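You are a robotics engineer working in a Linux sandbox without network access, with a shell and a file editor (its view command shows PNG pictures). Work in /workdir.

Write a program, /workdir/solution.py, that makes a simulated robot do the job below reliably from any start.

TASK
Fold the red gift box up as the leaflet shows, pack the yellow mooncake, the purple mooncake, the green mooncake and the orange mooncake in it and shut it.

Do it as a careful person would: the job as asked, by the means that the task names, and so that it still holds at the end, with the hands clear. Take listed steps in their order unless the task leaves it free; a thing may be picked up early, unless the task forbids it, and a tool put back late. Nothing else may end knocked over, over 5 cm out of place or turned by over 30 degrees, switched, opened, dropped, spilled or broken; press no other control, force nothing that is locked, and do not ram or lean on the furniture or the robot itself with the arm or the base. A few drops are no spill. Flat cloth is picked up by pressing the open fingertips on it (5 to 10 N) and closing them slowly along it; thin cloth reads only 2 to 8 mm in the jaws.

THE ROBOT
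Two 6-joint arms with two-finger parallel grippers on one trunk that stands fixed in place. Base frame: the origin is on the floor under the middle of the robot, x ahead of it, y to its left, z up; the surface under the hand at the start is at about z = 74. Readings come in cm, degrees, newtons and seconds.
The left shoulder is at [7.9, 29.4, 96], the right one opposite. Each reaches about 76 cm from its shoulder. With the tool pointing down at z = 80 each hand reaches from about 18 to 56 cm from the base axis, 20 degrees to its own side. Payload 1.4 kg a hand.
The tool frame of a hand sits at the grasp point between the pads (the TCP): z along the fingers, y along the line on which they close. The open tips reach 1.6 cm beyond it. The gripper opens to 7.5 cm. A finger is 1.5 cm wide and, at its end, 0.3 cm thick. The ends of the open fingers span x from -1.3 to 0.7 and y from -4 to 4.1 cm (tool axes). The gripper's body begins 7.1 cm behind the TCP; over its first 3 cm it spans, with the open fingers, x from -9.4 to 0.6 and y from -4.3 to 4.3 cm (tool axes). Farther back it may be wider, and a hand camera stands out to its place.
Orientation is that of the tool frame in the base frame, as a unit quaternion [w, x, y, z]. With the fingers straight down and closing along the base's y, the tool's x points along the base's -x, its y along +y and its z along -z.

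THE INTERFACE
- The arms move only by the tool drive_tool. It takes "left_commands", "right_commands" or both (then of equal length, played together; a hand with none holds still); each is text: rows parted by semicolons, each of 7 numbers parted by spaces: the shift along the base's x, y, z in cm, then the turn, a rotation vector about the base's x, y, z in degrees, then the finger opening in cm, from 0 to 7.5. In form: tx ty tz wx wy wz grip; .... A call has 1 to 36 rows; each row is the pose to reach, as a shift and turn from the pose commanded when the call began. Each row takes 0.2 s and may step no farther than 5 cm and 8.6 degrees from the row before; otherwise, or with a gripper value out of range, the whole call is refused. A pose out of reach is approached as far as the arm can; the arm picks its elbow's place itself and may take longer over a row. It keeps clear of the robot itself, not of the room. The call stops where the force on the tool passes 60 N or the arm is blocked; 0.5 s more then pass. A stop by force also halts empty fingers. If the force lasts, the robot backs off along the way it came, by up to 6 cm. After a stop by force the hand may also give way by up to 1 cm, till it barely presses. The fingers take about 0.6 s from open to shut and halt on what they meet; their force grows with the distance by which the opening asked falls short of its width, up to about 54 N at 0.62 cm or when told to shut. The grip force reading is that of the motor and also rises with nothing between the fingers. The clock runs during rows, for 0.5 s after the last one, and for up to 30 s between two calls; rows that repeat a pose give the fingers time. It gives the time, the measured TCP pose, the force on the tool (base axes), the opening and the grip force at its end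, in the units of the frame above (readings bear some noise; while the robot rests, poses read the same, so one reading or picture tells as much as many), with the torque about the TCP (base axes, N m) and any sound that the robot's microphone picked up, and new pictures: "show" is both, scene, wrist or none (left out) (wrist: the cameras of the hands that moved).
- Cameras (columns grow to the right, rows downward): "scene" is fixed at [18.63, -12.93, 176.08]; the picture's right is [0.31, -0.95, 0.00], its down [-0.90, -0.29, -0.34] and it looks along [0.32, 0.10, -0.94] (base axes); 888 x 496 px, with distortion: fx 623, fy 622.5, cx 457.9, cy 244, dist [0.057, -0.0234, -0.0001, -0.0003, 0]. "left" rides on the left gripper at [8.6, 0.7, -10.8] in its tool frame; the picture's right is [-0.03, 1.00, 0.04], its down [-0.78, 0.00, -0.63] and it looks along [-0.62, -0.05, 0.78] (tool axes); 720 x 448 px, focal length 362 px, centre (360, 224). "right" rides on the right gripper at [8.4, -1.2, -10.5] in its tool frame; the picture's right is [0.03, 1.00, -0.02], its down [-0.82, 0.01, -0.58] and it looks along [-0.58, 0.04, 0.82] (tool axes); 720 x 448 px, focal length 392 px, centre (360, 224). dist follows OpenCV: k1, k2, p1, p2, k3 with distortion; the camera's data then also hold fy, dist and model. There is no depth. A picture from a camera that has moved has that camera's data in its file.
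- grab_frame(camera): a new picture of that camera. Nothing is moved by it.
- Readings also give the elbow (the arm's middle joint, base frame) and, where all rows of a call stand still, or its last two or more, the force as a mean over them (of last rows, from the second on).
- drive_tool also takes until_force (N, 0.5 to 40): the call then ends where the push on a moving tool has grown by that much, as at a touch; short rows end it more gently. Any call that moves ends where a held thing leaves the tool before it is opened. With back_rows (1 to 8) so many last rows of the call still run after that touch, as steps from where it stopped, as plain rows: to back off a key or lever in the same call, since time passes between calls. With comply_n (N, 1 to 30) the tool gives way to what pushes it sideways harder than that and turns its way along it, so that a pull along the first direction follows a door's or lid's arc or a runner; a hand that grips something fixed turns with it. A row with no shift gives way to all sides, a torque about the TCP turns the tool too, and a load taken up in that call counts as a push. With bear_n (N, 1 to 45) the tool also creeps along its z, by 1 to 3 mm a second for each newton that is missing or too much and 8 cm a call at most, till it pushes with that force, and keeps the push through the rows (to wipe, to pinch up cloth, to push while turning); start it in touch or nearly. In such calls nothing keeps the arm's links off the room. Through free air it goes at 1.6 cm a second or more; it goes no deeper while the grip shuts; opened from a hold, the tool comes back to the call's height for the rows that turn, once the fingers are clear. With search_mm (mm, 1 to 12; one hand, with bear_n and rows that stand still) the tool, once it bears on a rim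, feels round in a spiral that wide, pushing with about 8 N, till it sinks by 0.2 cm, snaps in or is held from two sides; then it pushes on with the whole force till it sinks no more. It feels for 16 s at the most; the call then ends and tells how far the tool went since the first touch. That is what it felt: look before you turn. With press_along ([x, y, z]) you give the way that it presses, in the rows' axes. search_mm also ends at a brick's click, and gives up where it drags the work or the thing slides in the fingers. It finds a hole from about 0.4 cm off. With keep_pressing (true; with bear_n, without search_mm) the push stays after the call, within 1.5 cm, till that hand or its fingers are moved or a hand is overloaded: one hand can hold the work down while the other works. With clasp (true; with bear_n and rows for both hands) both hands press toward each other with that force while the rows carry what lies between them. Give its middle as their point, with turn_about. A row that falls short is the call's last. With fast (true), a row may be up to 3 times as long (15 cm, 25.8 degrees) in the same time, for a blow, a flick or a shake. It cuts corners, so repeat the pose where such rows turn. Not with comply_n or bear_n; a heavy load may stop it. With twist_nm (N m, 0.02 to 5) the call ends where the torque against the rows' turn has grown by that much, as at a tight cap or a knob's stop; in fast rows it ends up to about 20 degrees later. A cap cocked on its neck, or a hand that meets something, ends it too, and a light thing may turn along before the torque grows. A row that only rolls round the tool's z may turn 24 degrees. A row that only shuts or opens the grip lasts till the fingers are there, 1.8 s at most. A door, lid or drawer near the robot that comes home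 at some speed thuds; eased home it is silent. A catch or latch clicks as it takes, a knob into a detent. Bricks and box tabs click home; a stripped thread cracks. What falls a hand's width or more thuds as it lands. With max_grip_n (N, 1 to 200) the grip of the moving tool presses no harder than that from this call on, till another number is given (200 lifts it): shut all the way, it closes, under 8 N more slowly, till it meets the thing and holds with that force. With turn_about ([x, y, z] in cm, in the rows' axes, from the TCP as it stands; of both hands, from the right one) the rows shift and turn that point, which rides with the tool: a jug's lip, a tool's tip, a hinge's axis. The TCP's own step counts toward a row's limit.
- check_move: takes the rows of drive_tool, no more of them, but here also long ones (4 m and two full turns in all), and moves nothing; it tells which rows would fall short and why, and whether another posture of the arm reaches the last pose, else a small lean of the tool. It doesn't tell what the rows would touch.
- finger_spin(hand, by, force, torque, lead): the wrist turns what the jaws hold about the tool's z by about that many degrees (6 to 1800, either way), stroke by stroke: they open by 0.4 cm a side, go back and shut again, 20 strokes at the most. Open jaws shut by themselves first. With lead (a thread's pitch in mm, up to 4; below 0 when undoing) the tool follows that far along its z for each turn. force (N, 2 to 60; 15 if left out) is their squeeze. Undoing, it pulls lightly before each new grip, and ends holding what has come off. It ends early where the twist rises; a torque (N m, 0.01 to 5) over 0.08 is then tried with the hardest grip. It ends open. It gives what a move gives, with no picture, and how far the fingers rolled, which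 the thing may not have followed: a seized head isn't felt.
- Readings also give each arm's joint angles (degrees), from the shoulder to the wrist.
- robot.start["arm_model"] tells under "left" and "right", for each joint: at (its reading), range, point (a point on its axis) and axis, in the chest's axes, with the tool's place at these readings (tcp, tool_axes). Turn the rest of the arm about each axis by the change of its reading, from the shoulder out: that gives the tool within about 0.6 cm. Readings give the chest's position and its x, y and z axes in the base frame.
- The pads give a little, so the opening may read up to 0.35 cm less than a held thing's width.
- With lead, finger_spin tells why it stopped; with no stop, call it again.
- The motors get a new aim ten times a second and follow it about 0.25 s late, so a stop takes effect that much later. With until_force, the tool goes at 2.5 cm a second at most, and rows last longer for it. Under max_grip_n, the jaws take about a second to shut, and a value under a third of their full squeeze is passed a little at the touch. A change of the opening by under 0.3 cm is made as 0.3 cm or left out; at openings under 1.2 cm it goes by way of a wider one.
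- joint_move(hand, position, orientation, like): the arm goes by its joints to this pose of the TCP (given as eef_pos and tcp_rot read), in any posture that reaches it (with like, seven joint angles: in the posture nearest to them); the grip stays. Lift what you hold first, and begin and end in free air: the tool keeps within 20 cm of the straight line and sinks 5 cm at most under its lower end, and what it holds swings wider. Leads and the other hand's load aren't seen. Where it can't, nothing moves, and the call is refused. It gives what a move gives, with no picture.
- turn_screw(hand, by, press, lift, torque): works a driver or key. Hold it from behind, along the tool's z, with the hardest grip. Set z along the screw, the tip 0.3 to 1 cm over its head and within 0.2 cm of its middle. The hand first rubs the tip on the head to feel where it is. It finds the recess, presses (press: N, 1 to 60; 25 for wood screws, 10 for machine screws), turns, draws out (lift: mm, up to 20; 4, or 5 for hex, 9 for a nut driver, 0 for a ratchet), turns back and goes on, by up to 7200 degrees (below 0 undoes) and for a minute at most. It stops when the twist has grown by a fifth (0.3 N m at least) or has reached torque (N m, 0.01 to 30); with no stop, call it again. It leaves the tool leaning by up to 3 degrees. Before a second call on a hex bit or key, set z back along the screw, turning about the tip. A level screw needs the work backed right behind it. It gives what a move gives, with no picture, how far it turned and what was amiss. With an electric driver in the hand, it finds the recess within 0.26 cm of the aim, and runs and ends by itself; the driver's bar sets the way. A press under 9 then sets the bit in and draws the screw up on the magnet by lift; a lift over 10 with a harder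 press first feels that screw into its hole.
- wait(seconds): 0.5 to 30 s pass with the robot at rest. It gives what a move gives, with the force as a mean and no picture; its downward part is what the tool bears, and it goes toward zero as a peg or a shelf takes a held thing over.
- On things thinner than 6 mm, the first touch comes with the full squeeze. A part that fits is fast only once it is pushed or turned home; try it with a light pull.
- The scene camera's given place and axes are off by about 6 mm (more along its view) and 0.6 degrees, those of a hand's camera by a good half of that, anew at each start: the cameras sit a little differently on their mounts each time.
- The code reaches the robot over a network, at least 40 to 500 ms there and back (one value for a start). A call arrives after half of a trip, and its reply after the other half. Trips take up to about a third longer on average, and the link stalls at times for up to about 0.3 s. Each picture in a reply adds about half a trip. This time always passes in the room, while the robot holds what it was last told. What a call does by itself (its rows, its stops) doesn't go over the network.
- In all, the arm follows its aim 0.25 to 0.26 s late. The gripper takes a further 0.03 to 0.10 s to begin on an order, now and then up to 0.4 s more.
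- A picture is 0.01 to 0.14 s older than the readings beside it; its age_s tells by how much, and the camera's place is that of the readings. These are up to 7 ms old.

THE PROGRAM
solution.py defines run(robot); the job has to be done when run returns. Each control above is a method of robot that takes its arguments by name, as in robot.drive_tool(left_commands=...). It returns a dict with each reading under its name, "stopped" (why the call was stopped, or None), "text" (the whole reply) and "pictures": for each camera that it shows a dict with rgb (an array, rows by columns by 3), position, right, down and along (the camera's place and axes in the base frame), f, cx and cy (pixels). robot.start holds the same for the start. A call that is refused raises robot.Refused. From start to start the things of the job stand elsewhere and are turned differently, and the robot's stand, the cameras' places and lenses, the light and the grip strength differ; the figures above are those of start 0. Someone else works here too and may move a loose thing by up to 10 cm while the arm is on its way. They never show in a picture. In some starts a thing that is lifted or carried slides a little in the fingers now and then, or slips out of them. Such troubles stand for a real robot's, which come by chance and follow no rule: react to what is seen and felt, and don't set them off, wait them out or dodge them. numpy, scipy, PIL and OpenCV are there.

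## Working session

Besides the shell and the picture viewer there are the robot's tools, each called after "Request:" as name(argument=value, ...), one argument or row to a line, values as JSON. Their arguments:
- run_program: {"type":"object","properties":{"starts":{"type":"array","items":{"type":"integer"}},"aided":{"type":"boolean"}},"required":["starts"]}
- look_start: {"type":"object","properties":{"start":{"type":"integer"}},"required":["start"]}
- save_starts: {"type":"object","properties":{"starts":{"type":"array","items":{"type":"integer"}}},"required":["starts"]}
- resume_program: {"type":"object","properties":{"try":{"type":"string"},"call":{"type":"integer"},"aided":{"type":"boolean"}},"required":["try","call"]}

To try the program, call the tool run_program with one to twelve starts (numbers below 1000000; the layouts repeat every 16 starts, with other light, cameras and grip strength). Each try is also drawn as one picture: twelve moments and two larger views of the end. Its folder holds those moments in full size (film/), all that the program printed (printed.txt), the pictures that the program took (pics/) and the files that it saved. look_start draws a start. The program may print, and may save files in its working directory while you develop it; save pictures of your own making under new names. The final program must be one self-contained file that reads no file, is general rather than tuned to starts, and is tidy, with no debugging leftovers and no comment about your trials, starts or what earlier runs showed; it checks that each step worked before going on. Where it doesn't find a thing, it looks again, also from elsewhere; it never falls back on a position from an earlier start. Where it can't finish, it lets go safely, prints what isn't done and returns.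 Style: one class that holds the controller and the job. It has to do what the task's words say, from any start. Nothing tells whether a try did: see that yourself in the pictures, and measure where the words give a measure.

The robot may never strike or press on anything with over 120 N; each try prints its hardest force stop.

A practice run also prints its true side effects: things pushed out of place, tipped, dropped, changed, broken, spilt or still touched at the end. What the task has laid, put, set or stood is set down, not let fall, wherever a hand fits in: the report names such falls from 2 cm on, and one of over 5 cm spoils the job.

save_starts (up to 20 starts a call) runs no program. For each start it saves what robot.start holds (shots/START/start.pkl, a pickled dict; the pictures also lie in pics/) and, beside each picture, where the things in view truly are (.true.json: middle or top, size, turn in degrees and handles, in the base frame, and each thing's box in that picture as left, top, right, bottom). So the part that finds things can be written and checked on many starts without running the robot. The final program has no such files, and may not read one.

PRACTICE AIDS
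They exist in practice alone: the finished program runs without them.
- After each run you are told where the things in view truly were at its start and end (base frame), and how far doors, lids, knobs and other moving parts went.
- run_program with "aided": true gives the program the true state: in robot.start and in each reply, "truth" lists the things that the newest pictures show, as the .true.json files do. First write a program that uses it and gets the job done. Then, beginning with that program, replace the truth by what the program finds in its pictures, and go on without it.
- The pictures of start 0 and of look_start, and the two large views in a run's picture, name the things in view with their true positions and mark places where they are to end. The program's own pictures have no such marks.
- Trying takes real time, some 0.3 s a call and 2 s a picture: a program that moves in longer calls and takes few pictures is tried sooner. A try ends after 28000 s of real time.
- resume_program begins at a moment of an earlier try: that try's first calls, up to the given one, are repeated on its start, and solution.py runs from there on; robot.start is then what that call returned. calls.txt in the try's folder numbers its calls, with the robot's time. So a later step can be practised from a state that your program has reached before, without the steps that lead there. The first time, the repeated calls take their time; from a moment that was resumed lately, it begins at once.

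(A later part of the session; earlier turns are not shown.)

```bash
cd /workdir && ls && wc -l src/*.py && cat src/a_head.py && cat go.sh lg.sh build.sh && cat dev.py
```

```text
__pycache__
build.sh
cal.pkl
col.py
dev.py
go.sh
job.py
lg.sh
lib.py
mont.py
old_d_job.py
pics
pnp.py
runs
shots
sim.py
solution.py
src
start0
t1.py
t2.py
t3.py
t4.py
t5.py
t6.py
t7.py
t8.py
tr.py
v
vis.py
  289 src/a_head.py
  301 src/b_see.py
  188 src/c_move.py
  276 src/d_job.py
 1054 total
"""Folds a roll-end gift box from its flat blank, packs four mooncakes and shuts the lid.

Lengths are in cm and angles in degrees.  The box frame has its origin on the table under the
middle of the box floor, X toward the lid and Y to the left.  Hand poses are those of the point
between the fingertips.  They are written for the left hand and mirrored for the right one.
"""
import re
from collections import namedtuple

import cv2
import numpy as np
from scipy.spatial import cKDTree
from scipy.spatial.distance import cdist
from scipy.spatial.transform import Rotation

X, Y, Z = np.eye(3)
SIDE = {'left': 1, 'right': -1}
OTHER = {'left': 'right', 'right': 'left'}
CAKES = ('yellow', 'purple', 'green', 'orange')

# A waypoint; what is left out stays as it was.  `push` is the force that the fingertips exert.
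Way = namedtuple('Way', 'at axes grip push', defaults=(None,) * 4)


def turn(vector):
    """Rotation matrix of a rotation vector."""
    return cv2.Rodrigues(np.radians(np.asarray(vector, float)))[0]


def turn_of(matrix):
    """Rotation vector of a rotation matrix."""
    return Rotation.from_matrix(matrix).as_rotvec(degrees=True)


def sin(angle):
    return np.sin(np.radians(angle))


def cos(angle):
    return np.cos(np.radians(angle))


def bearing(x, y):
    return np.degrees(np.arctan2(y, x))


def wrap(angle, period=360):
    return (angle + period / 2) % period - period / 2


def tool(yaw=0, ahead=0, inward=0):
    """Tool axes: fingers down, tipped away from the camera, tipped to the right, then yawed."""
    return turn(Z * yaw) @ turn(-X * inward) @ turn(-Y * ahead) @ DOWN


def beads(start, end, radii, count):
    """A row of spheres, each as x, y, z, radius."""
    return np.c_[np.linspace(start, end, count), np.linspace(*radii, count)]


# ---------------------------------------------------------------------------- the arm

DOWN = np.diag([-1., 1, -1])
UPPER_ARM, FOREARM, WRIST_LINK = 26.4, np.array([24.5, 0, 6]), 7.4
WRIST_TO_TIP, TCP_TO_TIP = np.array([4.4, 0, 18.23]), 1.6
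LOWEST = np.array([-146, -86, -72, -176, -86, -115.])
HIGHEST = np.array([146, 116, 83, -3, 86, 115.])
STIFFNESS = np.array([80, 80, 80, 10, 10, 10.])        # N m per radian

FINGER = np.vstack([beads([.3, .2, -.25], [-.6, 1.2, -6.6], (.25, 1.2), 8),
                    beads([-.4, .2, -.25], [-5, 1, -5.4], (.25, 1), 8),
                    beads([-1.2, .5, -2.6], [-2.8, 1.2, -6.6], (.5, 1.2), 3),
                    beads([-4.6, 1.1, -6.9], [-8.3, 1.1, -6.9], (1.1, 1.1), 3)])
FINGER_EDGES = np.array([[x, k * (.35 + .28 * up), -up] for up in np.arange(0, 6.1, .25)
                         for x in (.55, -.65 - up) for k in (1, -1)])
PALM = np.vstack([beads([x, -3.2, -9], [x, 3.2, -9], (1.2, 1.2), 4) for x in (-.6, -3.1, -5.7, -8.2)]
                 + [beads([-4.4, 0, -12.1], [-4.4, 0, -19.6], (3, 3), 4),
                    beads([0, .3, -13.3], [7, .9, -13.3], (.8, .8), 5), [[9, 1, -13.3, 2]]])
WRIST = np.array([[8, 0, -7.4, 3.4], [6, 0, -7.4, 3.4], [3, 0, -3, 3], [0, -1, 0, 3.6], [0, 1, 0, 3.6]])
LOWER_LINK = beads([3, 0, 6], [22, 0, 6], (3.3, 3), 7)
UPPER_LINK = beads([0, 0, 10], [0, 0, UPPER_ARM], (4.2, 4.5), 5)
TRUNK = np.array([[-9, -42.7, 77.5], [16.6, 42.7, 85.8]])
LEAFLET = np.array([[31, -30, 0], [60, 30, 32]])       # the room kept free behind the flat blank


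def shoulder(hand):
    return np.array([6, 30 * SIDE[hand], 96.])


def links(hand, joints):
    """Origin and axes of the upper arm, the forearm, the wrist and the fingertips."""
    swing = turn(Z * joints[0])
    upper, fore, wrist = (swing @ turn(Y * pitch) for pitch in np.cumsum(joints[1:4]))
    axes = wrist @ turn(X * joints[4]) @ turn(Z * joints[5]) @ DOWN
    root = shoulder(hand) + 2 * swing[:, 0]
    elbow = root + UPPER_ARM * upper[:, 2]
    knuckle = elbow + fore @ FOREARM
    tip = knuckle - WRIST_LINK * wrist[:, 2] + axes @ WRIST_TO_TIP
    return (root, upper), (elbow, fore), (knuckle, wrist), (tip, axes)


def jacobian(hand, joints):
    """Motion of the fingertips (shift, then turn) per radian of each joint."""
    (root, upper), (elbow, _), (knuckle, wrist), (tip, axes) = links(hand, joints)
    centre = tip - axes @ WRIST_TO_TIP
    about = np.array([Z, upper[:, 1], upper[:, 1], upper[:, 1], wrist[:, 0], -axes[:, 2]])
    arms = tip - np.array([shoulder(hand), root, elbow, knuckle, centre, centre])
    return np.c_[np.cross(about, arms), about].T


def solve_arm(hand, tip, axes, offsets=0):
    """Motor angles for a fingertip pose; at the joints' limits the place counts more than the axes."""
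    centre = tip - axes @ WRIST_TO_TIP - shoulder(hand)
    swing = bearing(*centre[:2])
    m = turn(-Z * swing) @ axes @ DOWN
    pitch = bearing(m[2, 2], m[0, 2])
    out = np.hypot(*centre[:2]) - 2 + WRIST_LINK * sin(pitch)
    up = centre[2] + WRIST_LINK * cos(pitch)
    fore = np.linalg.norm(FOREARM)
    bend = (out ** 2 + up ** 2 - UPPER_ARM ** 2 - fore ** 2) / (2 * UPPER_ARM * fore)
    bend = np.degrees(np.arccos(np.clip(bend, -1, 1)))
    lift = bearing(up, out) - bearing(UPPER_ARM + fore * cos(bend), fore * sin(bend))
    elbow = bend - 90 + bearing(FOREARM[0], FOREARM[2])
    exact = np.array([swing, lift, elbow, pitch - lift - elbow,
                      -bearing(np.hypot(*m[1, :2]), m[1, 2]), bearing(m[1, 1], m[1, 0])]) - offsets
    joints = np.clip(exact, LOWEST, HIGHEST)
    if (joints == exact).all():
        return joints
    weight = np.array([1, 1, 1, 3, 3, 3.])
    for _ in range(15):
        at, has = links(hand, joints + offsets)[3]
        miss = np.r_[tip - at, cv2.Rodrigues(axes @ has.T)[0][:, 0]] * weight
        slope = jacobian(hand, joints + offsets) * weight[:, None]
        for _ in range(3):
            step = np.degrees(np.linalg.solve(slope.T @ slope + .3 * np.eye(6), slope.T @ miss))
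            slope[:, ((joints <= LOWEST) & (step < 0)) | ((joints >= HIGHEST) & (step > 0))] = 0
        joints = np.clip(joints + step / max(1, np.abs(step).max() / 15), LOWEST, HIGHEST)
        if np.abs(step).max() < .05:
            break
    return joints


# ---------------------------------------------------------------------------- the blank

CARD = .3
FLOOR_X, FLOOR_Y, WALL = 6.4, 9.8, 6.3
EAR_Y, EAR, WALL_TOP, FLAP = 9.5, 6., .7, 13.1
LID_Y, LID, WING, TUCK = 8.76, 12.5, 5.35, 5.8
SPRING = .022       # N cm for each cm of a crease and each degree beyond its angle of rest
Panel = namedtuple('Panel', 'parent pivot axis outline')


def set_after(angle):
    """The angle to which a crease springs back after it has been held at this one."""
    return .62 * (angle - 10)


def cut_blank():
    """The panels as they lie flat, each hinged to its parent."""
    panels = {}

    def add(name, parent, pivot, away, outline):
        panels[name] = Panel(parent, np.array([*pivot, CARD / 2]), np.cross(away, Z), np.array(outline))

    def both(half):
        return half + [(x, -y) for x, y in reversed(half)]

    top, end = FLOOR_X + WALL, FLOOR_X + WALL + LID
    add('floor', None, (0, 0), X, both([(-FLOOR_X, FLOOR_Y), (FLOOR_X, FLOOR_Y)]))
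    for wall, e in (('front', -1), ('back', 1)):
        add(wall + ' wall', 'floor', (e * FLOOR_X, 0), e * X, both([(e * FLOOR_X, EAR_Y), (e * top, EAR_Y)]))
    add('lid', 'back wall', (top, 0), X, both([(top, LID_Y), (end, LID_Y)]))
    corner = [(end + TUCK - 2.8 + 2.8 * sin(a), 5.45 + 2.8 * cos(a)) for a in (0, 30, 60, 90)]
    add('tuck flap', 'lid', (end, 0), X, both([(end, 8.25)] + corner))
    ear = np.array([(6.7, EAR_Y), (6.7, EAR_Y + EAR), (10.8, EAR_Y + EAR), (12.2, 13.2), (12.4, EAR_Y)])
    wing = np.array([(13, LID_Y), (13.2, 9.7), (13.9, 10.9), (15.2, 12.3),
                     (18.1, LID_Y + WING), (22.6, LID_Y + WING), (24.6, LID_Y)])
    creases = FLOOR_Y + np.array([0, WALL, WALL + WALL_TOP, FLAP])
    strips = (('outer wall', FLOOR_X, FLOOR_X), ('wall top', 6.05, 6.05), ('inner wall', 6.05, 5.8))
    for side, k in SIDE.items():
        for wall, e in (('front', -1), ('back', 1)):
            add(f'{side} {wall} ear', wall + ' wall', (0, k * EAR_Y), k * Y, ear * (e, k))
        add(side + ' lid wing', 'lid', (0, k * LID_Y), k * Y, wing * (1, k))
        parent = 'floor'
        for (name, a, b), near, far in zip(strips, k * creases, k * creases[1:]):
            add(f'{side} {name}', parent, (0, near), k * Y, [(-a, near), (-b, far), (b, far), (a, near)])
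            parent = f'{side} {name}'
    return panels


def trace_rims(panels):
    """Each panel's bounding lines, and points on its rim: panel, x, y, outward normal, is it a cut."""
    bounds = np.tile([0, 0, 1.], (len(panels), 10, 1))
    points = []
    for i, panel in enumerate(panels.values()):
        for j, (a, b) in enumerate(zip(panel.outline, np.roll(panel.outline, -1, 0))):
            length = np.linalg.norm(b - a)
            normal = (b - a)[::-1] * (1, -1) / length
            normal *= np.sign(normal @ (a - panel.outline.mean(0)))
            bounds[i, j] = *normal, normal @ a
            count = max(1, int(length / .7))
            points += [(i, *(a + (b - a) * (n + .5) / count), *normal) for n in range(count)]
    points = np.array(points)
    points = points[(points[:, 1] > -12) | (np.abs(points[:, 2]) > 1.3)]       # not at the thumb notch
    beyond = points[:, 1:3] + .1 * points[:, 3:]
    joined = (bounds[..., :2] @ beyond.T < bounds[..., 2:]).all(1).any(0)
    return bounds, np.c_[points, ~joined]


def dot_faces(bounds, rim):
    """Points all over the panels: the panel of each, and its place on the flat blank."""
    grid = np.mgrid[-13:32:1.2, -24:24:1.2].reshape(2, -1)
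    panel, spot = np.nonzero((bounds[..., :2] @ grid < bounds[..., 2:]).all(1))
    return np.r_[panel, rim[:, 0].astype(int)], np.r_[grid.T[spot], rim[:, 1:3]]


PANELS = cut_blank()
NAMES = list(PANELS)
BOUNDS, RIM = trace_rims(PANELS)
FACES = dot_faces(BOUNDS, RIM)


def carried_by(name):
    """The panel and those on which it hangs."""
    return [name] + carried_by(PANELS[name].parent) if name else []


HANGS_ON = np.array([[other in carried_by(name) for other in NAMES[1:]] for name in NAMES])

# ---------------------------------------------------------------------------- what is estimated
# One vector holds the box (x, y, z, heading), its crease angles, and the errors of the arms
# (base shift and turn, joint offsets, tool turn), of the cameras' mounts and of the newest pictures.

CREASE = {name: 3 + i for i, name in enumerate(NAMES) if i}
ARM = {'left': slice(20, 35), 'right': slice(35, 50)}
MOUNT = {'left': slice(50, 56), 'right': slice(56, 62), 'scene': slice(62, 68)}
JITTER = {'left': slice(68, 74), 'right': slice(74, 80), 'scene': slice(80, 86)}
ARM_SPREAD = [.55] * 3 + [.6] * 3 + [.3, .4, .4, 2, 2, 2] + [.2] * 3
MOUNT_SPREAD = [.35] * 3 + [.3] * 3
JITTER_SPREAD = [.08] * 3 + [.15] * 3
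FIRST_SPREAD = np.array([3, 3, 1.5, 5] + [.1] * 16 + ARM_SPREAD * 2 + MOUNT_SPREAD * 2
                        + [.7, .7, 1.2, .7, .7, .7] + JITTER_SPREAD * 3)


def panel_frames(state):
    """For each panel, the turn and the shift that take it from the flat blank to its place."""
    turns, shifts = [turn(Z * state[3])], [state[:3]]
    for name in NAMES[1:]:
        panel = PANELS[name]
        parent = NAMES.index(panel.parent)
        fold = turn(panel.axis * state[CREASE[name]])
        turns.append(turns[parent] @ fold)
        shifts.append(shifts[parent] + turns[parent] @ (panel.pivot - fold @ panel.pivot))
    return np.array(turns), np.array(shifts)


def true_links(state, hand, motors):
    """The arm's links where they truly are at these motor angles."""
    error = state[ARM[hand]]
    base, foot = turn(error[3:6]), shoulder(hand)
    frames = [(foot + error[:3] + base @ (at - foot), base @ axes)
              for at, axes in links(hand, motors + error[6:12])]
    return frames[:3] + [(frames[3][0], frames[3][1] @ turn(error[12:]))]


def project(picture, pose, points):
    """Pixels at which a camera with this pose sees the points."""
    seen = (points - pose[0]) @ pose[1]
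    flat = seen[..., :2] / np.maximum(seen[..., 2:], .5)
    if 'dist' in picture:
        r = np.minimum((flat ** 2).sum(-1, keepdims=True), 2.5)
        k1, k2, _, _, k3 = picture['dist']
        flat = flat * (1 + r * (k1 + r * (k2 + r * k3)))
    return flat * (picture['f'], picture.get('fy', picture['f'])) + (picture['cx'], picture['cy'])


def sample(image, pixels):
    return cv2.remap(image, pixels.astype(np.float32), None, cv2.INTER_LINEAR)


def redness(rgb):
    smooth = cv2.GaussianBlur(rgb.astype(np.float32), (0, 0), .6)
    return (smooth[..., 0] - smooth[..., 1]) / (smooth[..., 0] + smooth[..., 1] + 12)


WORLD = np.zeros(4)
SIDE_WALL = ('outer wall', 'wall top', 'inner wall')
END = {'front': -1, 'back': 1}
LOOSE = 6       # a crease angle in more doubt than this is searched for over its whole range
# usage: go.sh "step;step" [try call]
cd /workdir; sh build.sh; python3 -c "import job" || exit 1
R=None; [ -n "$2" ] && R="('$2',$3)"
cat > solution.py <<EOT
import sys; sys.path.insert(0,'/workdir')
from dev import *
def run(robot): Dev(robot).go("""$1""".split(';'),$R)
EOT
cd /workdir; n=$(ls runs | tail -1 | cut -c1-3); for d in runs/${n}_*; do echo "## $d"; sed -n "/${1:-==}/,\$p" $d/log.txt | grep -v -E "^\.|${2:-^$}"; done
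cd /workdir; cat src/*.py > job.py
from job import *
import pickle,time,os,sys,traceback,shutil
np.set_printoptions(suppress=True,linewidth=220,precision=1)
def fm(v): return ','.join('%.1f'%x for x in v)
def ab(n): return ''.join(x[0] for x in n.split()) if n!='lid' else 'lid'
class Spy:
    def __init__(s,robot,job): s.robot=robot;s.job=job;s.start=robot.start;s.Refused=robot.Refused
    def __getattr__(s,n):
        f=getattr(s.robot,n)
        def g(**k):
            s.job.n+=1;r=f(**k);s.job.note(r);return r
        return g
class Dev(GiftBoxJob):
    def __init__(s,robot):
        s.n=0;s.T={};s.fresh={};s.f=open('log.txt','w');s.nobs=0
        super().__init__(Spy(robot,s));s.note(robot.start);shutil.copy('/workdir/job.py','job_used.py')
    def log(s,*a): print(*a,file=s.f,flush=True)
    def note(s,r):
        for e in r.get('truth') or []:
            n=e['name'].replace('red gift box ','');s.T[n]=e;s.fresh[n]=s.n
        ex={k:v for k,v in r.items() if not k.startswith(('left_','right_','chest','stopped in')) and 'allow a turn' not in k and k not in('text','t','truth','pictures','arm_model') and v}
        if ex: s.log('   !!',ex)
    def tru(s,since,changed=False):
        o=[];last=s.__dict__.setdefault('last',{})
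        for n,e in s.T.items():
            if s.fresh[n]<since: continue
            if 'now' in e: v='%s=%.0f'%(ab(n),e['now']);key=np.array([e['now']/2.])
            elif n=='red gift box': v='box(%.1f %.1f %.1f %d t%d)'%(*e['centre'],e['yaw']+90,e['tilt']);key=np.r_[np.array(e['centre'])*4,e['yaw']/1.5,e['tilt']/1.5]
            elif 'cake' in n: v='%s(%.1f %.1f %.1f %d t%d)'%(n[:3],*e['centre'],e['yaw'],e['tilt']);key=np.r_[np.array(e['centre'])*4,e['yaw']/2,e['tilt']/2]
            else: continue
            if n not in last or np.abs(key-last[n]).max()>=1:
                if n in last or 'now' not in e or abs(e['now'])>2: o.append(v)
                last[n]=key
        return ' '.join(o)
    def play(s,hand,rws,**k):
        rows={hand:rws}
        who=[f.name for f in traceback.extract_stack() if f.name not in('play','move','<lambda>')][-1];info=[]
        for h,R in rows.items():
            ob=s.obstacles(h);c=np.min([s.clearance(h,m,g,ob,0 if who=='travel' else 9) for m,g,_ in R[::2]+R[-1:]],0);M=np.array([m for m,_,_ in R])
            lim=''.join(str(i+1) for i in np.flatnonzero(((M<=LOWEST+.01)|(M>=HIGHEST-.01)).any(0)))
            info.append(' '.join('%s:%.1f'%(n,v) for n,v in zip(('arm','card','table','trunk','leaf'),c) if v<(.5 if n!='card' or who=='travel' else -9))+(' LIM'+lim if lim else ''))
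        try: super().play(hand,rws,**k)
        finally:
            for h,i in zip(rows,info):
                open('joints.txt','a').write(' '.join(map(str,[s.n,who,h,*s.aim[h].round(2),*s.motors(h).round(2),*s.drag[h].round(2),*s.push[h].round(1)]))+'\n')
                p=s.tip(h)[0];e=p-s.tip(h,s.aim[h])[0];t=s.tru(s.n);dull=who in('travel','let_up','hold_down') and not i and not t and np.abs(e).max()<1.3
                s.log('%s%3d %s'%('.' if dull else ' ',s.n,who[:9]),h[0],fm(p),'e',fm(e),'w%.1f'%s.width(h),'F%.1f'%np.linalg.norm(s.push[h]) if who=='follow' else '',i,t)
    def view(s,*a):
        v=super().view(*a);t=s.tru(s.n)
        if t: s.log(' %3d view'%s.n,t)
        return v
    def observe(s,*cams,views=()):
        n0=s.n;views=list(views)+[s.view(c) for c in cams];t=time.process_time()
        pickle.dump(dict(state=s.state.copy(),doubt=s.doubt.copy(),T={k:v for k,v in s.T.items() if s.fresh[k]>=n0},reading={k:v for k,v in s.reading.items() if k!='pictures'},cakes=s.cakes,red_level=s.red_level,
            views=[(v.camera,dict(v.picture,rgb=cv2.imencode('.jpg',v.picture['rgb'],[1,97,cv2.IMWRITE_JPEG_SAMPLING_FACTOR,cv2.IMWRITE_JPEG_SAMPLING_FACTOR_444])[1])) for v in views]),open('obs%03d.pkl'%s.n,'wb'))
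        r=super().observe(views=views);b=s.T.get('red gift box');sd=np.sqrt(np.diag(s.doubt))
        d=s.state[:4]-(np.r_[b['centre'][:2],b['centre'][2]-.15,b['yaw']+90] if b else 0)
        s.log(' %3d OBS %s %.2f'%(s.n,''.join(v.camera[0] for v in views),r),fm(d),*['%s=%.0f%s%s'%(ab(n),s.angle(n),'?' if sd[i]>4 else '','(%.0f)'%s.T[n]['now'] if s.fresh.get(n,-1)>=n0 and abs(s.T[n]['now']-s.angle(n))>3 else '') for n,i in CREASE.items() if abs(s.angle(n))>3 or (s.fresh.get(n,-1)>=n0 and abs(s.T[n]['now'])>3)],'%.1fs'%(time.process_time()-t))
        s.mark()
        return r
    def go(s,steps,resume=None):
        if resume:
            d=pickle.load(open('/workdir/runs/%s/at%03d.pkl'%resume,'rb'));d.pop('T');d.pop('fresh');s.__dict__.update(d)
        for st in steps:
            s.log('==',st,'from call',s.n,'t',s.reading['t'])
            try: exec(st,globals(),dict(s=s))
            except Exception: s.log('EXC',repr(sys.exc_info()[1]),[(f.name,f.lineno) for f in traceback.extract_tb(sys.exc_info()[2])][2:]);break
            s.mark()
    def mark(s):
        pickle.dump({k:v for k,v in s.__dict__.items() if k not in('robot','f','reading')},open('at%03d.pkl'%s.n,'wb'))
    def t1(s):
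        h='left'
        for axes,f,d in ((tool(0,0),7,(4,0,0)),(tool(0,0),7,(0,-4,0)),(tool(0,14),7,(-3,0,0)),(tool(0,14),7,(3,0,0))):
            s.hold_down(h,(0,0),axes,7.5,f);at=s.tip(h,s.aim[h])[0];p=s.state[:4].copy()
            for i in range(1,5):
                s.move(h,Way(at+np.array(d)*i/2.5),speed=.7);s.log('     F',s.reading['left_wrist_force'])
            s.state[:2]+=(s.frame(h)[1]@(s.tip(h)[0]-at))[:2];s.aim[h]=s.motors(h);s.let_up(h);s.expect(slide=2);s.observe(h,'scene')
```

```bash
cd /workdir && cat src/b_see.py
```

```text
View = namedtuple('View', 'camera picture motors red free')


class Unfinished(Exception):
    """A step that could not be done."""


class GiftBoxJob:
    """The controller of both arms and the job that they do."""

    def __init__(self, robot):
        self.robot = robot
        self.reading = robot.start
        self.state = np.zeros(len(FIRST_SPREAD))
        self.doubt = np.diag(FIRST_SPREAD ** 2)
        self.commanded = {hand: self.read_tcp(hand) for hand in SIDE}
        self.aim = {hand: self.motors(hand) for hand in SIDE}
        self.grip = dict.fromkeys(SIDE, 7.5)
        self.push = {hand: np.zeros(3) for hand in SIDE}
        self.drag = {hand: np.zeros(6) for hand in SIDE}
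        self.trim = {hand: np.zeros(6) for hand in SIDE}
        self.adrift = set()
        self.red_level = {}
        self.first_place = None
        self.cakes = {}

    # ------------------------------------------------------------------------ readings

    def read_tcp(self, hand):
        w, x, y, z = self.reading[hand + '_tcp_rot']
        return np.array(self.reading[hand + '_eef_pos']), Rotation.from_quat([x, y, z, w]).as_matrix()

    def motors(self, hand):
        q, k = self.reading[hand + '_joint angles'], SIDE[hand]
        return np.array([-k * q[0], q[1], q[3] - 90, q[4] - 90, k * (q[5] - 90), k * q[6]])

    def width(self, hand):
        return self.reading[hand + '_width']

    def angle(self, panel):
        return self.state[CREASE[panel]]

    def body(self, hand, motors=None, grip=None):
        """The arm as spheres, the fingers first."""
        motors = self.motors(hand) if motors is None else motors
        finger = FINGER + (0, (self.width(hand) if grip is None else grip) / 2, 0, 0)
        gripper = np.vstack([finger, finger * (1, -1, 1, 1), PALM * (1, SIDE[hand], 1, 1)])
        parts = zip((gripper, WRIST, LOWER_LINK, UPPER_LINK), true_links(self.state, hand, motors)[::-1])
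        return np.vstack([np.c_[part[:, :3] @ axes.T + at, part[:, 3]] for part, (at, axes) in parts])

    # ------------------------------------------------------------------------ seeing

    def camera_pose(self, state, view):
        picture = view.picture
        at = np.array(picture['position'], float)
        axes = np.array([picture['right'], picture['down'], picture['along']], float).T
        if view.camera in SIDE:
            read, read_axes = links(view.camera, view.motors)[3]
            tip, tip_axes = true_links(state, view.camera, view.motors)[3]
            fix = tip_axes @ read_axes.T
            at, axes = tip + fix @ (at - read), fix @ axes
        error = state[MOUNT[view.camera]] + state[JITTER[view.camera]]
        return at + axes @ error[:3], axes @ turn(error[3:])

    def view(self, camera, picture=None):
        """A picture with its map of red card (+1, else -1) and of where no arm is in the way."""
        picture = picture or self.robot.grab_frame(camera=camera)['pictures'][camera]
        red = redness(picture['rgb'])
        if camera not in self.red_level and (red > .33).mean() > (.005 if camera == 'scene' else .04):
            self.red_level[camera] = np.median(red[red > .33])
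        red = np.clip((red - self.red_level.get(camera, .43) + .1) / .06, -1, 1).astype(np.float32)
        view = View(camera, picture, self.motors(camera) if camera in SIDE else None, red, np.ones_like(red))
        pose = self.camera_pose(self.state, view)
        spheres = np.vstack([self.body(hand) for hand in SIDE if hand != camera] + [self.cake_spheres()])
        depths = (spheres[:, :3] - pose[0]) @ pose[1][:, 2]
        for pixel, depth, radius in zip(project(picture, pose, spheres[:, :3]), depths, spheres[:, 3]):
            if depth > radius + 1:
                cv2.circle(view.free, pixel.astype(int).tolist(), int(picture['f'] * (radius + .8) / depth), 0, -1)
        if camera in SIDE:
            tip, axes = true_links(self.state, camera, view.motors)[3]
            finger = np.array([[.8, -.2, .3], [.8, .6, .3], [-1, -.2, .3], [-9, -.2, -5.6], [.8, -.2, -9],
                               [.8, 2.9, -6], [.8, 2.9, -9], [-9, 2.9, -6]]) + Y * self.width(camera) / 2
            palm = np.array([[x, y, z] for x in (-9, .8) for y in (-4.8, 4.8) for z in (-6.7, -14)])
            for part in (finger, finger * (1, -1, 1), palm):
                hull = cv2.convexHull(project(picture, pose, part @ axes.T + tip).astype(np.int32))
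                cv2.fillConvexPoly(view.free, hull, 0)
        return view

    def cake_spheres(self):
        spots = [(*(cake[:3] + turn(Z * cake[3]) @ (x, y, -1.2)), 1.3) for cake in self.cakes.values()
                 for x in (-1.9, 0, 1.9) for y in (-1.9, 0, 1.9)]
        return np.array(spots).reshape(-1, 4)

    def outline(self, view, pose, frames):
        """Rim points at which the camera should see red card end: panel, place, pixel, outward normal."""
        turns, shifts = frames
        eye = np.einsum('pji,pj->pi', turns, pose[0] - shifts)
        panel = RIM[:, 0].astype(int)
        facing = np.sign(eye[panel, 2:] - CARD / 2)
        points = np.einsum('pij,pj->pi', turns[panel], np.c_[RIM[:, 1:3], (1 + facing) * CARD / 2]) + shifts[panel]
        outward = np.einsum('pij,pj->pi', turns[panel, :, :2], RIM[:, 3:5])
        through = -facing * turns[panel, :, 2]
        pixel, along, within, behind = project(view.picture, pose, np.array(
            [points, points + .1 * np.cross(outward, through), points - outward, points + CARD * through]))
        normal = (along - pixel)[:, ::-1] * (1, -1)
        normal /= np.linalg.norm(normal, axis=1, keepdims=True) + 1e-9
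        face = ((pixel - within) * normal).sum(1)
        normal *= np.sign(face)[:, None]
        cut_shows = (RIM[:, 5] > 0) & (((behind - pixel) * normal).sum(1) > 2.2)
        depth = (points - pose[0]) @ pose[1][:, 2]
        keep = np.flatnonzero((np.abs(face) > 2) & (depth > 3) & (sample(view.free, pixel[None])[0] > .99))
        rays = points[keep] - pose[0]
        beside = rays + (normal[keep] @ pose[1][:, :2].T) * (.25 + depth[keep, None] * 2 / view.picture['f'])

        def first_hit(rays):
            local = rays @ turns
            reach = (CARD / 2 - eye[:, 2:]) / (local[..., 2] + 1e-9)
            spots = eye[:, None, :2] + local[..., :2] * reach[..., None]
            hit = (BOUNDS[..., :2] @ spots.transpose(0, 2, 1) < BOUNDS[..., 2:] + .05).all(1) & (reach > 0)
            hit &= np.arange(len(NAMES))[:, None] != panel[keep]
            return np.where(hit, reach, np.inf).min(0)

        keep = keep[(first_hit(rays) > 1) & (cut_shows[keep] | np.isinf(first_hit(beside)))]
        return panel[keep], points[keep], pixel[keep], normal[keep]

    @staticmethod
    def find_edges(view, pixel, normal, reach):
        """How far along each normal the nearest end of red card lies, and whether there is one."""
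        steps = np.arange(-reach - 3, reach + 4)
        lines = pixel[:, None] + normal[:, None] * steps[:, None]
        red = sample(view.red, lines)
        ends = ((red[:, 3:-3] > 0) & (red[:, 4:-2] <= 0) & (red[:, 1:-5] + red[:, 2:-4] > 1)
                & (sample(view.free, lines)[:, 5:-1] > .99))
        best = np.where(ends, np.abs(steps[3:-3]), 999).argmin(1)
        rows = np.arange(len(best))
        inner, outer = red[rows, best + 3], red[rows, best + 4]
        return steps[best + 3] + inner / np.maximum(inner - outer, 1e-3), ends[rows, best]

    def camera_slopes(self, view):
        """Shift and turn of the camera per unit of each estimated quantity."""
        at, axes = self.camera_pose(self.state, view)
        slopes = np.zeros((6, len(self.state)))
        for i in np.r_[MOUNT[view.camera], JITTER[view.camera], ARM.get(view.camera, slice(0))]:
            moved = self.state.copy()
            moved[i] += .1
            new_at, new_axes = self.camera_pose(moved, view)
            spin = np.linalg.solve(axes.T, new_axes.T).T
            slopes[:, i] = np.r_[new_at - at, (spin - spin.T)[[2, 0, 1], [1, 2, 0]] / 2] * 10
        return slopes

    def fit(self, views, slopes, state, reaches):
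        """Moves the estimate until the box's outline lies on the edges in the views."""
        prior = np.linalg.inv(self.doubt)
        before = np.where(np.diag(self.doubt) > LOOSE ** 2, state, self.state)
        state, known = state.copy(), prior
        for reach in reaches:
            turns, shifts = frames = panel_frames(state)
            hinges = np.array([turns[i] @ PANELS[name].axis for i, name in enumerate(NAMES)])[1:]
            pivots = np.array([turns[i] @ PANELS[name].pivot + shifts[i] for i, name in enumerate(NAMES)])[1:]
            rows, misses = [np.zeros((0, len(state)))], [np.zeros(0)]
            for view, slope in zip(views, slopes):
                at, axes = pose = self.camera_pose(state, view)
                panel, points, pixel, normal = self.outline(view, pose, frames)
                if not len(panel):
                    continue
                miss, found = self.find_edges(view, pixel, normal, reach)
                seen = (points - at) @ axes
                pull = (np.c_[normal, -(normal * seen[:, :2]).sum(1) / seen[:, 2]] @ axes.T
                        * view.picture['f'] / seen[:, 2:])
                row = -np.c_[pull, np.cross(points - at, pull)] @ slope
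                row[:, :3] = pull
                row[:, 3] = np.radians(np.cross(points - state[:3], pull)[:, 2])
                row[:, 4:20] = HANGS_ON[panel] * np.radians(np.cross(points, pull) @ hinges.T
                                                           + pull @ np.cross(pivots, hinges).T)
                rows.append(row[found])
                misses.append(miss[found])
            rows, misses, step = np.vstack(rows), np.concatenate(misses), np.zeros(len(state))
            for scale in (reach, reach / 2, reach / 3, reach / 3):
                weighted = rows.T / (1 + ((misses - rows @ step) / scale) ** 2) ** 2 / (reach / 2.5) ** 2
                known = prior + weighted @ rows
                step = np.linalg.solve(known, weighted @ misses + prior @ (before - state))
            state += step
        return state, known

    def agreement(self, views, state):
        """How well the views bear the estimate out: a score, and the share of the outline that is found."""
        turns, shifts = frames = panel_frames(state)
        score = found = expected = 0
        for view in views:
            pose = self.camera_pose(state, view)
            _, _, pixel, normal = self.outline(view, pose, frames)
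            if len(pixel):
                miss, there = self.find_edges(view, pixel, normal, 6)
                found += (there * np.exp(-(miss / 3) ** 2)).sum()
                expected += len(pixel)
            drawn = np.zeros(view.red[::4, ::4].shape, np.uint8)
            for panel, spin, shift in zip(PANELS.values(), turns, shifts):
                corners = project(view.picture, pose, panel.outline @ spin[:, :2].T + spin[:, 2] * CARD / 2 + shift)
                cv2.fillConvexPoly(drawn, (corners * 4).astype(np.int32), 1, shift=4)
            wrong = (drawn > 0) != (view.red[::4, ::4] > 0)
            cell = 4 * np.linalg.norm(pose[0] - state[:3]) / view.picture['f']
            score -= (wrong * view.free[::4, ::4]).sum() * cell ** 2
        return score + 1.5 * found - .5 * expected, found / max(expected, 30)

    def observe(self, *cameras, views=()):
        """Looks through the cameras and updates the estimate; tells the share of the outline that fits."""
        views = list(views) + [self.view(camera) for camera in cameras]
        for view in views:
            self.forget(JITTER[view.camera], 0, JITTER_SPREAD)
            if view.camera in SIDE:
                self.doubt[ARM[view.camera], ARM[view.camera]] += np.eye(15) * .03 ** 2
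        slopes = [self.camera_slopes(view) for view in views]
        spread = np.sqrt(np.diag(self.doubt))

        def rate(state):
            score, share = self.agreement(views, state)
            return score - np.minimum(((state - self.state)[:20] / spread[:20]) ** 2 * 3, 25).sum(), share

        def settle(state):
            state = self.fit(views, slopes, state, (40, 28, 18, 12, 8))[0]
            for i in 4 + np.flatnonzero(spread[4:20] > LOOSE):
                trials = np.tile(state, (40, 1))
                trials[1:, i] = np.linspace(-60 * ('ear' in NAMES[i - 3]), 130, 39)
                state = max(trials, key=rate)
            state, known = self.fit(views, slopes, state, (12, 8, 5, 4, 4))
            return (*rate(state), state, known)

        best = settle(self.state)
        for stray in np.vstack([np.eye(4)[[0, 1, 3]] * size for size in (1.5, -1.5, 3.5, -3.5)]):
            if best[1] > .72:
                break
            guess = self.state.copy()
            guess[:4] += stray * np.maximum(spread[:4], (1, 1, 0, 4))
            best = max(best, settle(guess), key=lambda result: result[0])
        if best[1] > .4:
            self.state, self.doubt = best[2], np.linalg.inv(best[3])
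        return best[1]

    def forget(self, part, value, spread):
        part = np.r_[part]
        self.state[part] = value
        self.doubt[part, :] = self.doubt[:, part] = 0
        self.doubt[part, part] = np.square(spread)

    def expect(self, angles=None, slide=.5, spread=12):
        """After a touch the box may have slid, and these creases should stand near these angles."""
        self.doubt[:20, :20] += np.diag([slide, slide, 0, 4 * slide, *4 * (np.abs(self.state[4:20]) > 8)]) ** 2
        for name, angle in (angles or {}).items():
            self.forget(CREASE[name], angle, spread)

    def find_blank(self, views):
        """A first guess of where the flat blank lies, from the views laid out on the table top."""
        ground = np.stack(np.meshgrid(np.arange(-30., 120), np.arange(-90., 90), 74.3, indexing='ij'), -1)[:, :, 0]
        plan = 0
        for view in views:
            pose = self.camera_pose(self.state, view)
            ahead = (ground - pose[0]) @ pose[1][:, 2] > 3
            plan = plan + sample((view.red + .4) * view.free, project(view.picture, pose, ground)) * ahead
        matches = []
        for heading in range(-180, 180, 3):
            shape = np.zeros((75, 75), np.float32)
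            for panel in PANELS.values():
                corners = panel.outline @ turn(Z * heading)[:2, :2].T + 37
                cv2.fillConvexPoly(shape, (corners[:, ::-1] * 16).astype(np.int32), 1, shift=4)
            shape = 1.5 * shape - .5 * cv2.dilate(shape, np.ones((7, 7)))
            _, score, _, (column, row) = cv2.minMaxLoc(cv2.matchTemplate(plan, shape, cv2.TM_CCORR))
            matches.append((score, *ground[row + 37, column + 37] - CARD * Z, heading))
        self.forget(slice(4), max(matches)[1:], FIRST_SPREAD[:4])

    def find_fingertips(self, views):
        """Corrects the mount of a hand's camera by where it sees the open fingertips."""
        hand, picture = views[-1].camera, views[-1].picture
        bright = cv2.GaussianBlur(np.max([v.picture['rgb'][..., 0] for v in views], 0).astype(np.float32), (0, 0), .8)
        corners = np.array([[.45, k * (self.width(hand) / 2 + .19), -.05] for k in (1, -1)])

        def expected(state):
            tip, axes = true_links(state, hand, views[-1].motors)[3]
            return project(picture, self.camera_pose(state, views[-1]), corners @ axes.T + tip).ravel()

        self.forget(JITTER[hand], 0, JITTER_SPREAD)
        seen = []
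        for left, top in expected(self.state).reshape(2, 2).astype(int) - 50:
            window = bright[top:top + 115, left:left + 100]
            dark, ground = np.percentile(window[-15:], 12), np.percentile(window[:25], 30)
            _, labels = cv2.connectedComponents((window < (dark + ground) / 2).astype(np.uint8))
            rows, columns = np.nonzero(labels == 1 + np.bincount(labels[-1], minlength=2)[1:].argmax())
            if ground < 1.6 * dark or not len(rows) or rows[0] == 0 or (rows < rows[0] + 3).sum() > 30:
                return False
            seen += [left + columns[rows < rows[0] + 3].mean(), top + rows[0] - .5]
        slope = np.zeros((4, len(self.state)))
        for i in np.r_[MOUNT[hand]]:
            slope[:, i] = (expected(self.state + .1 * np.eye(len(self.state))[i]) - expected(self.state)) * 10
        miss = seen - expected(self.state)
        weight = np.linalg.inv(slope @ self.doubt @ slope.T + np.eye(4) * 1.5)
        if miss @ weight @ miss > 25:
            return False
        gain = self.doubt @ slope.T @ weight
        self.state = self.state + gain @ miss
        self.doubt = self.doubt - gain @ slope @ self.doubt
        return True
```

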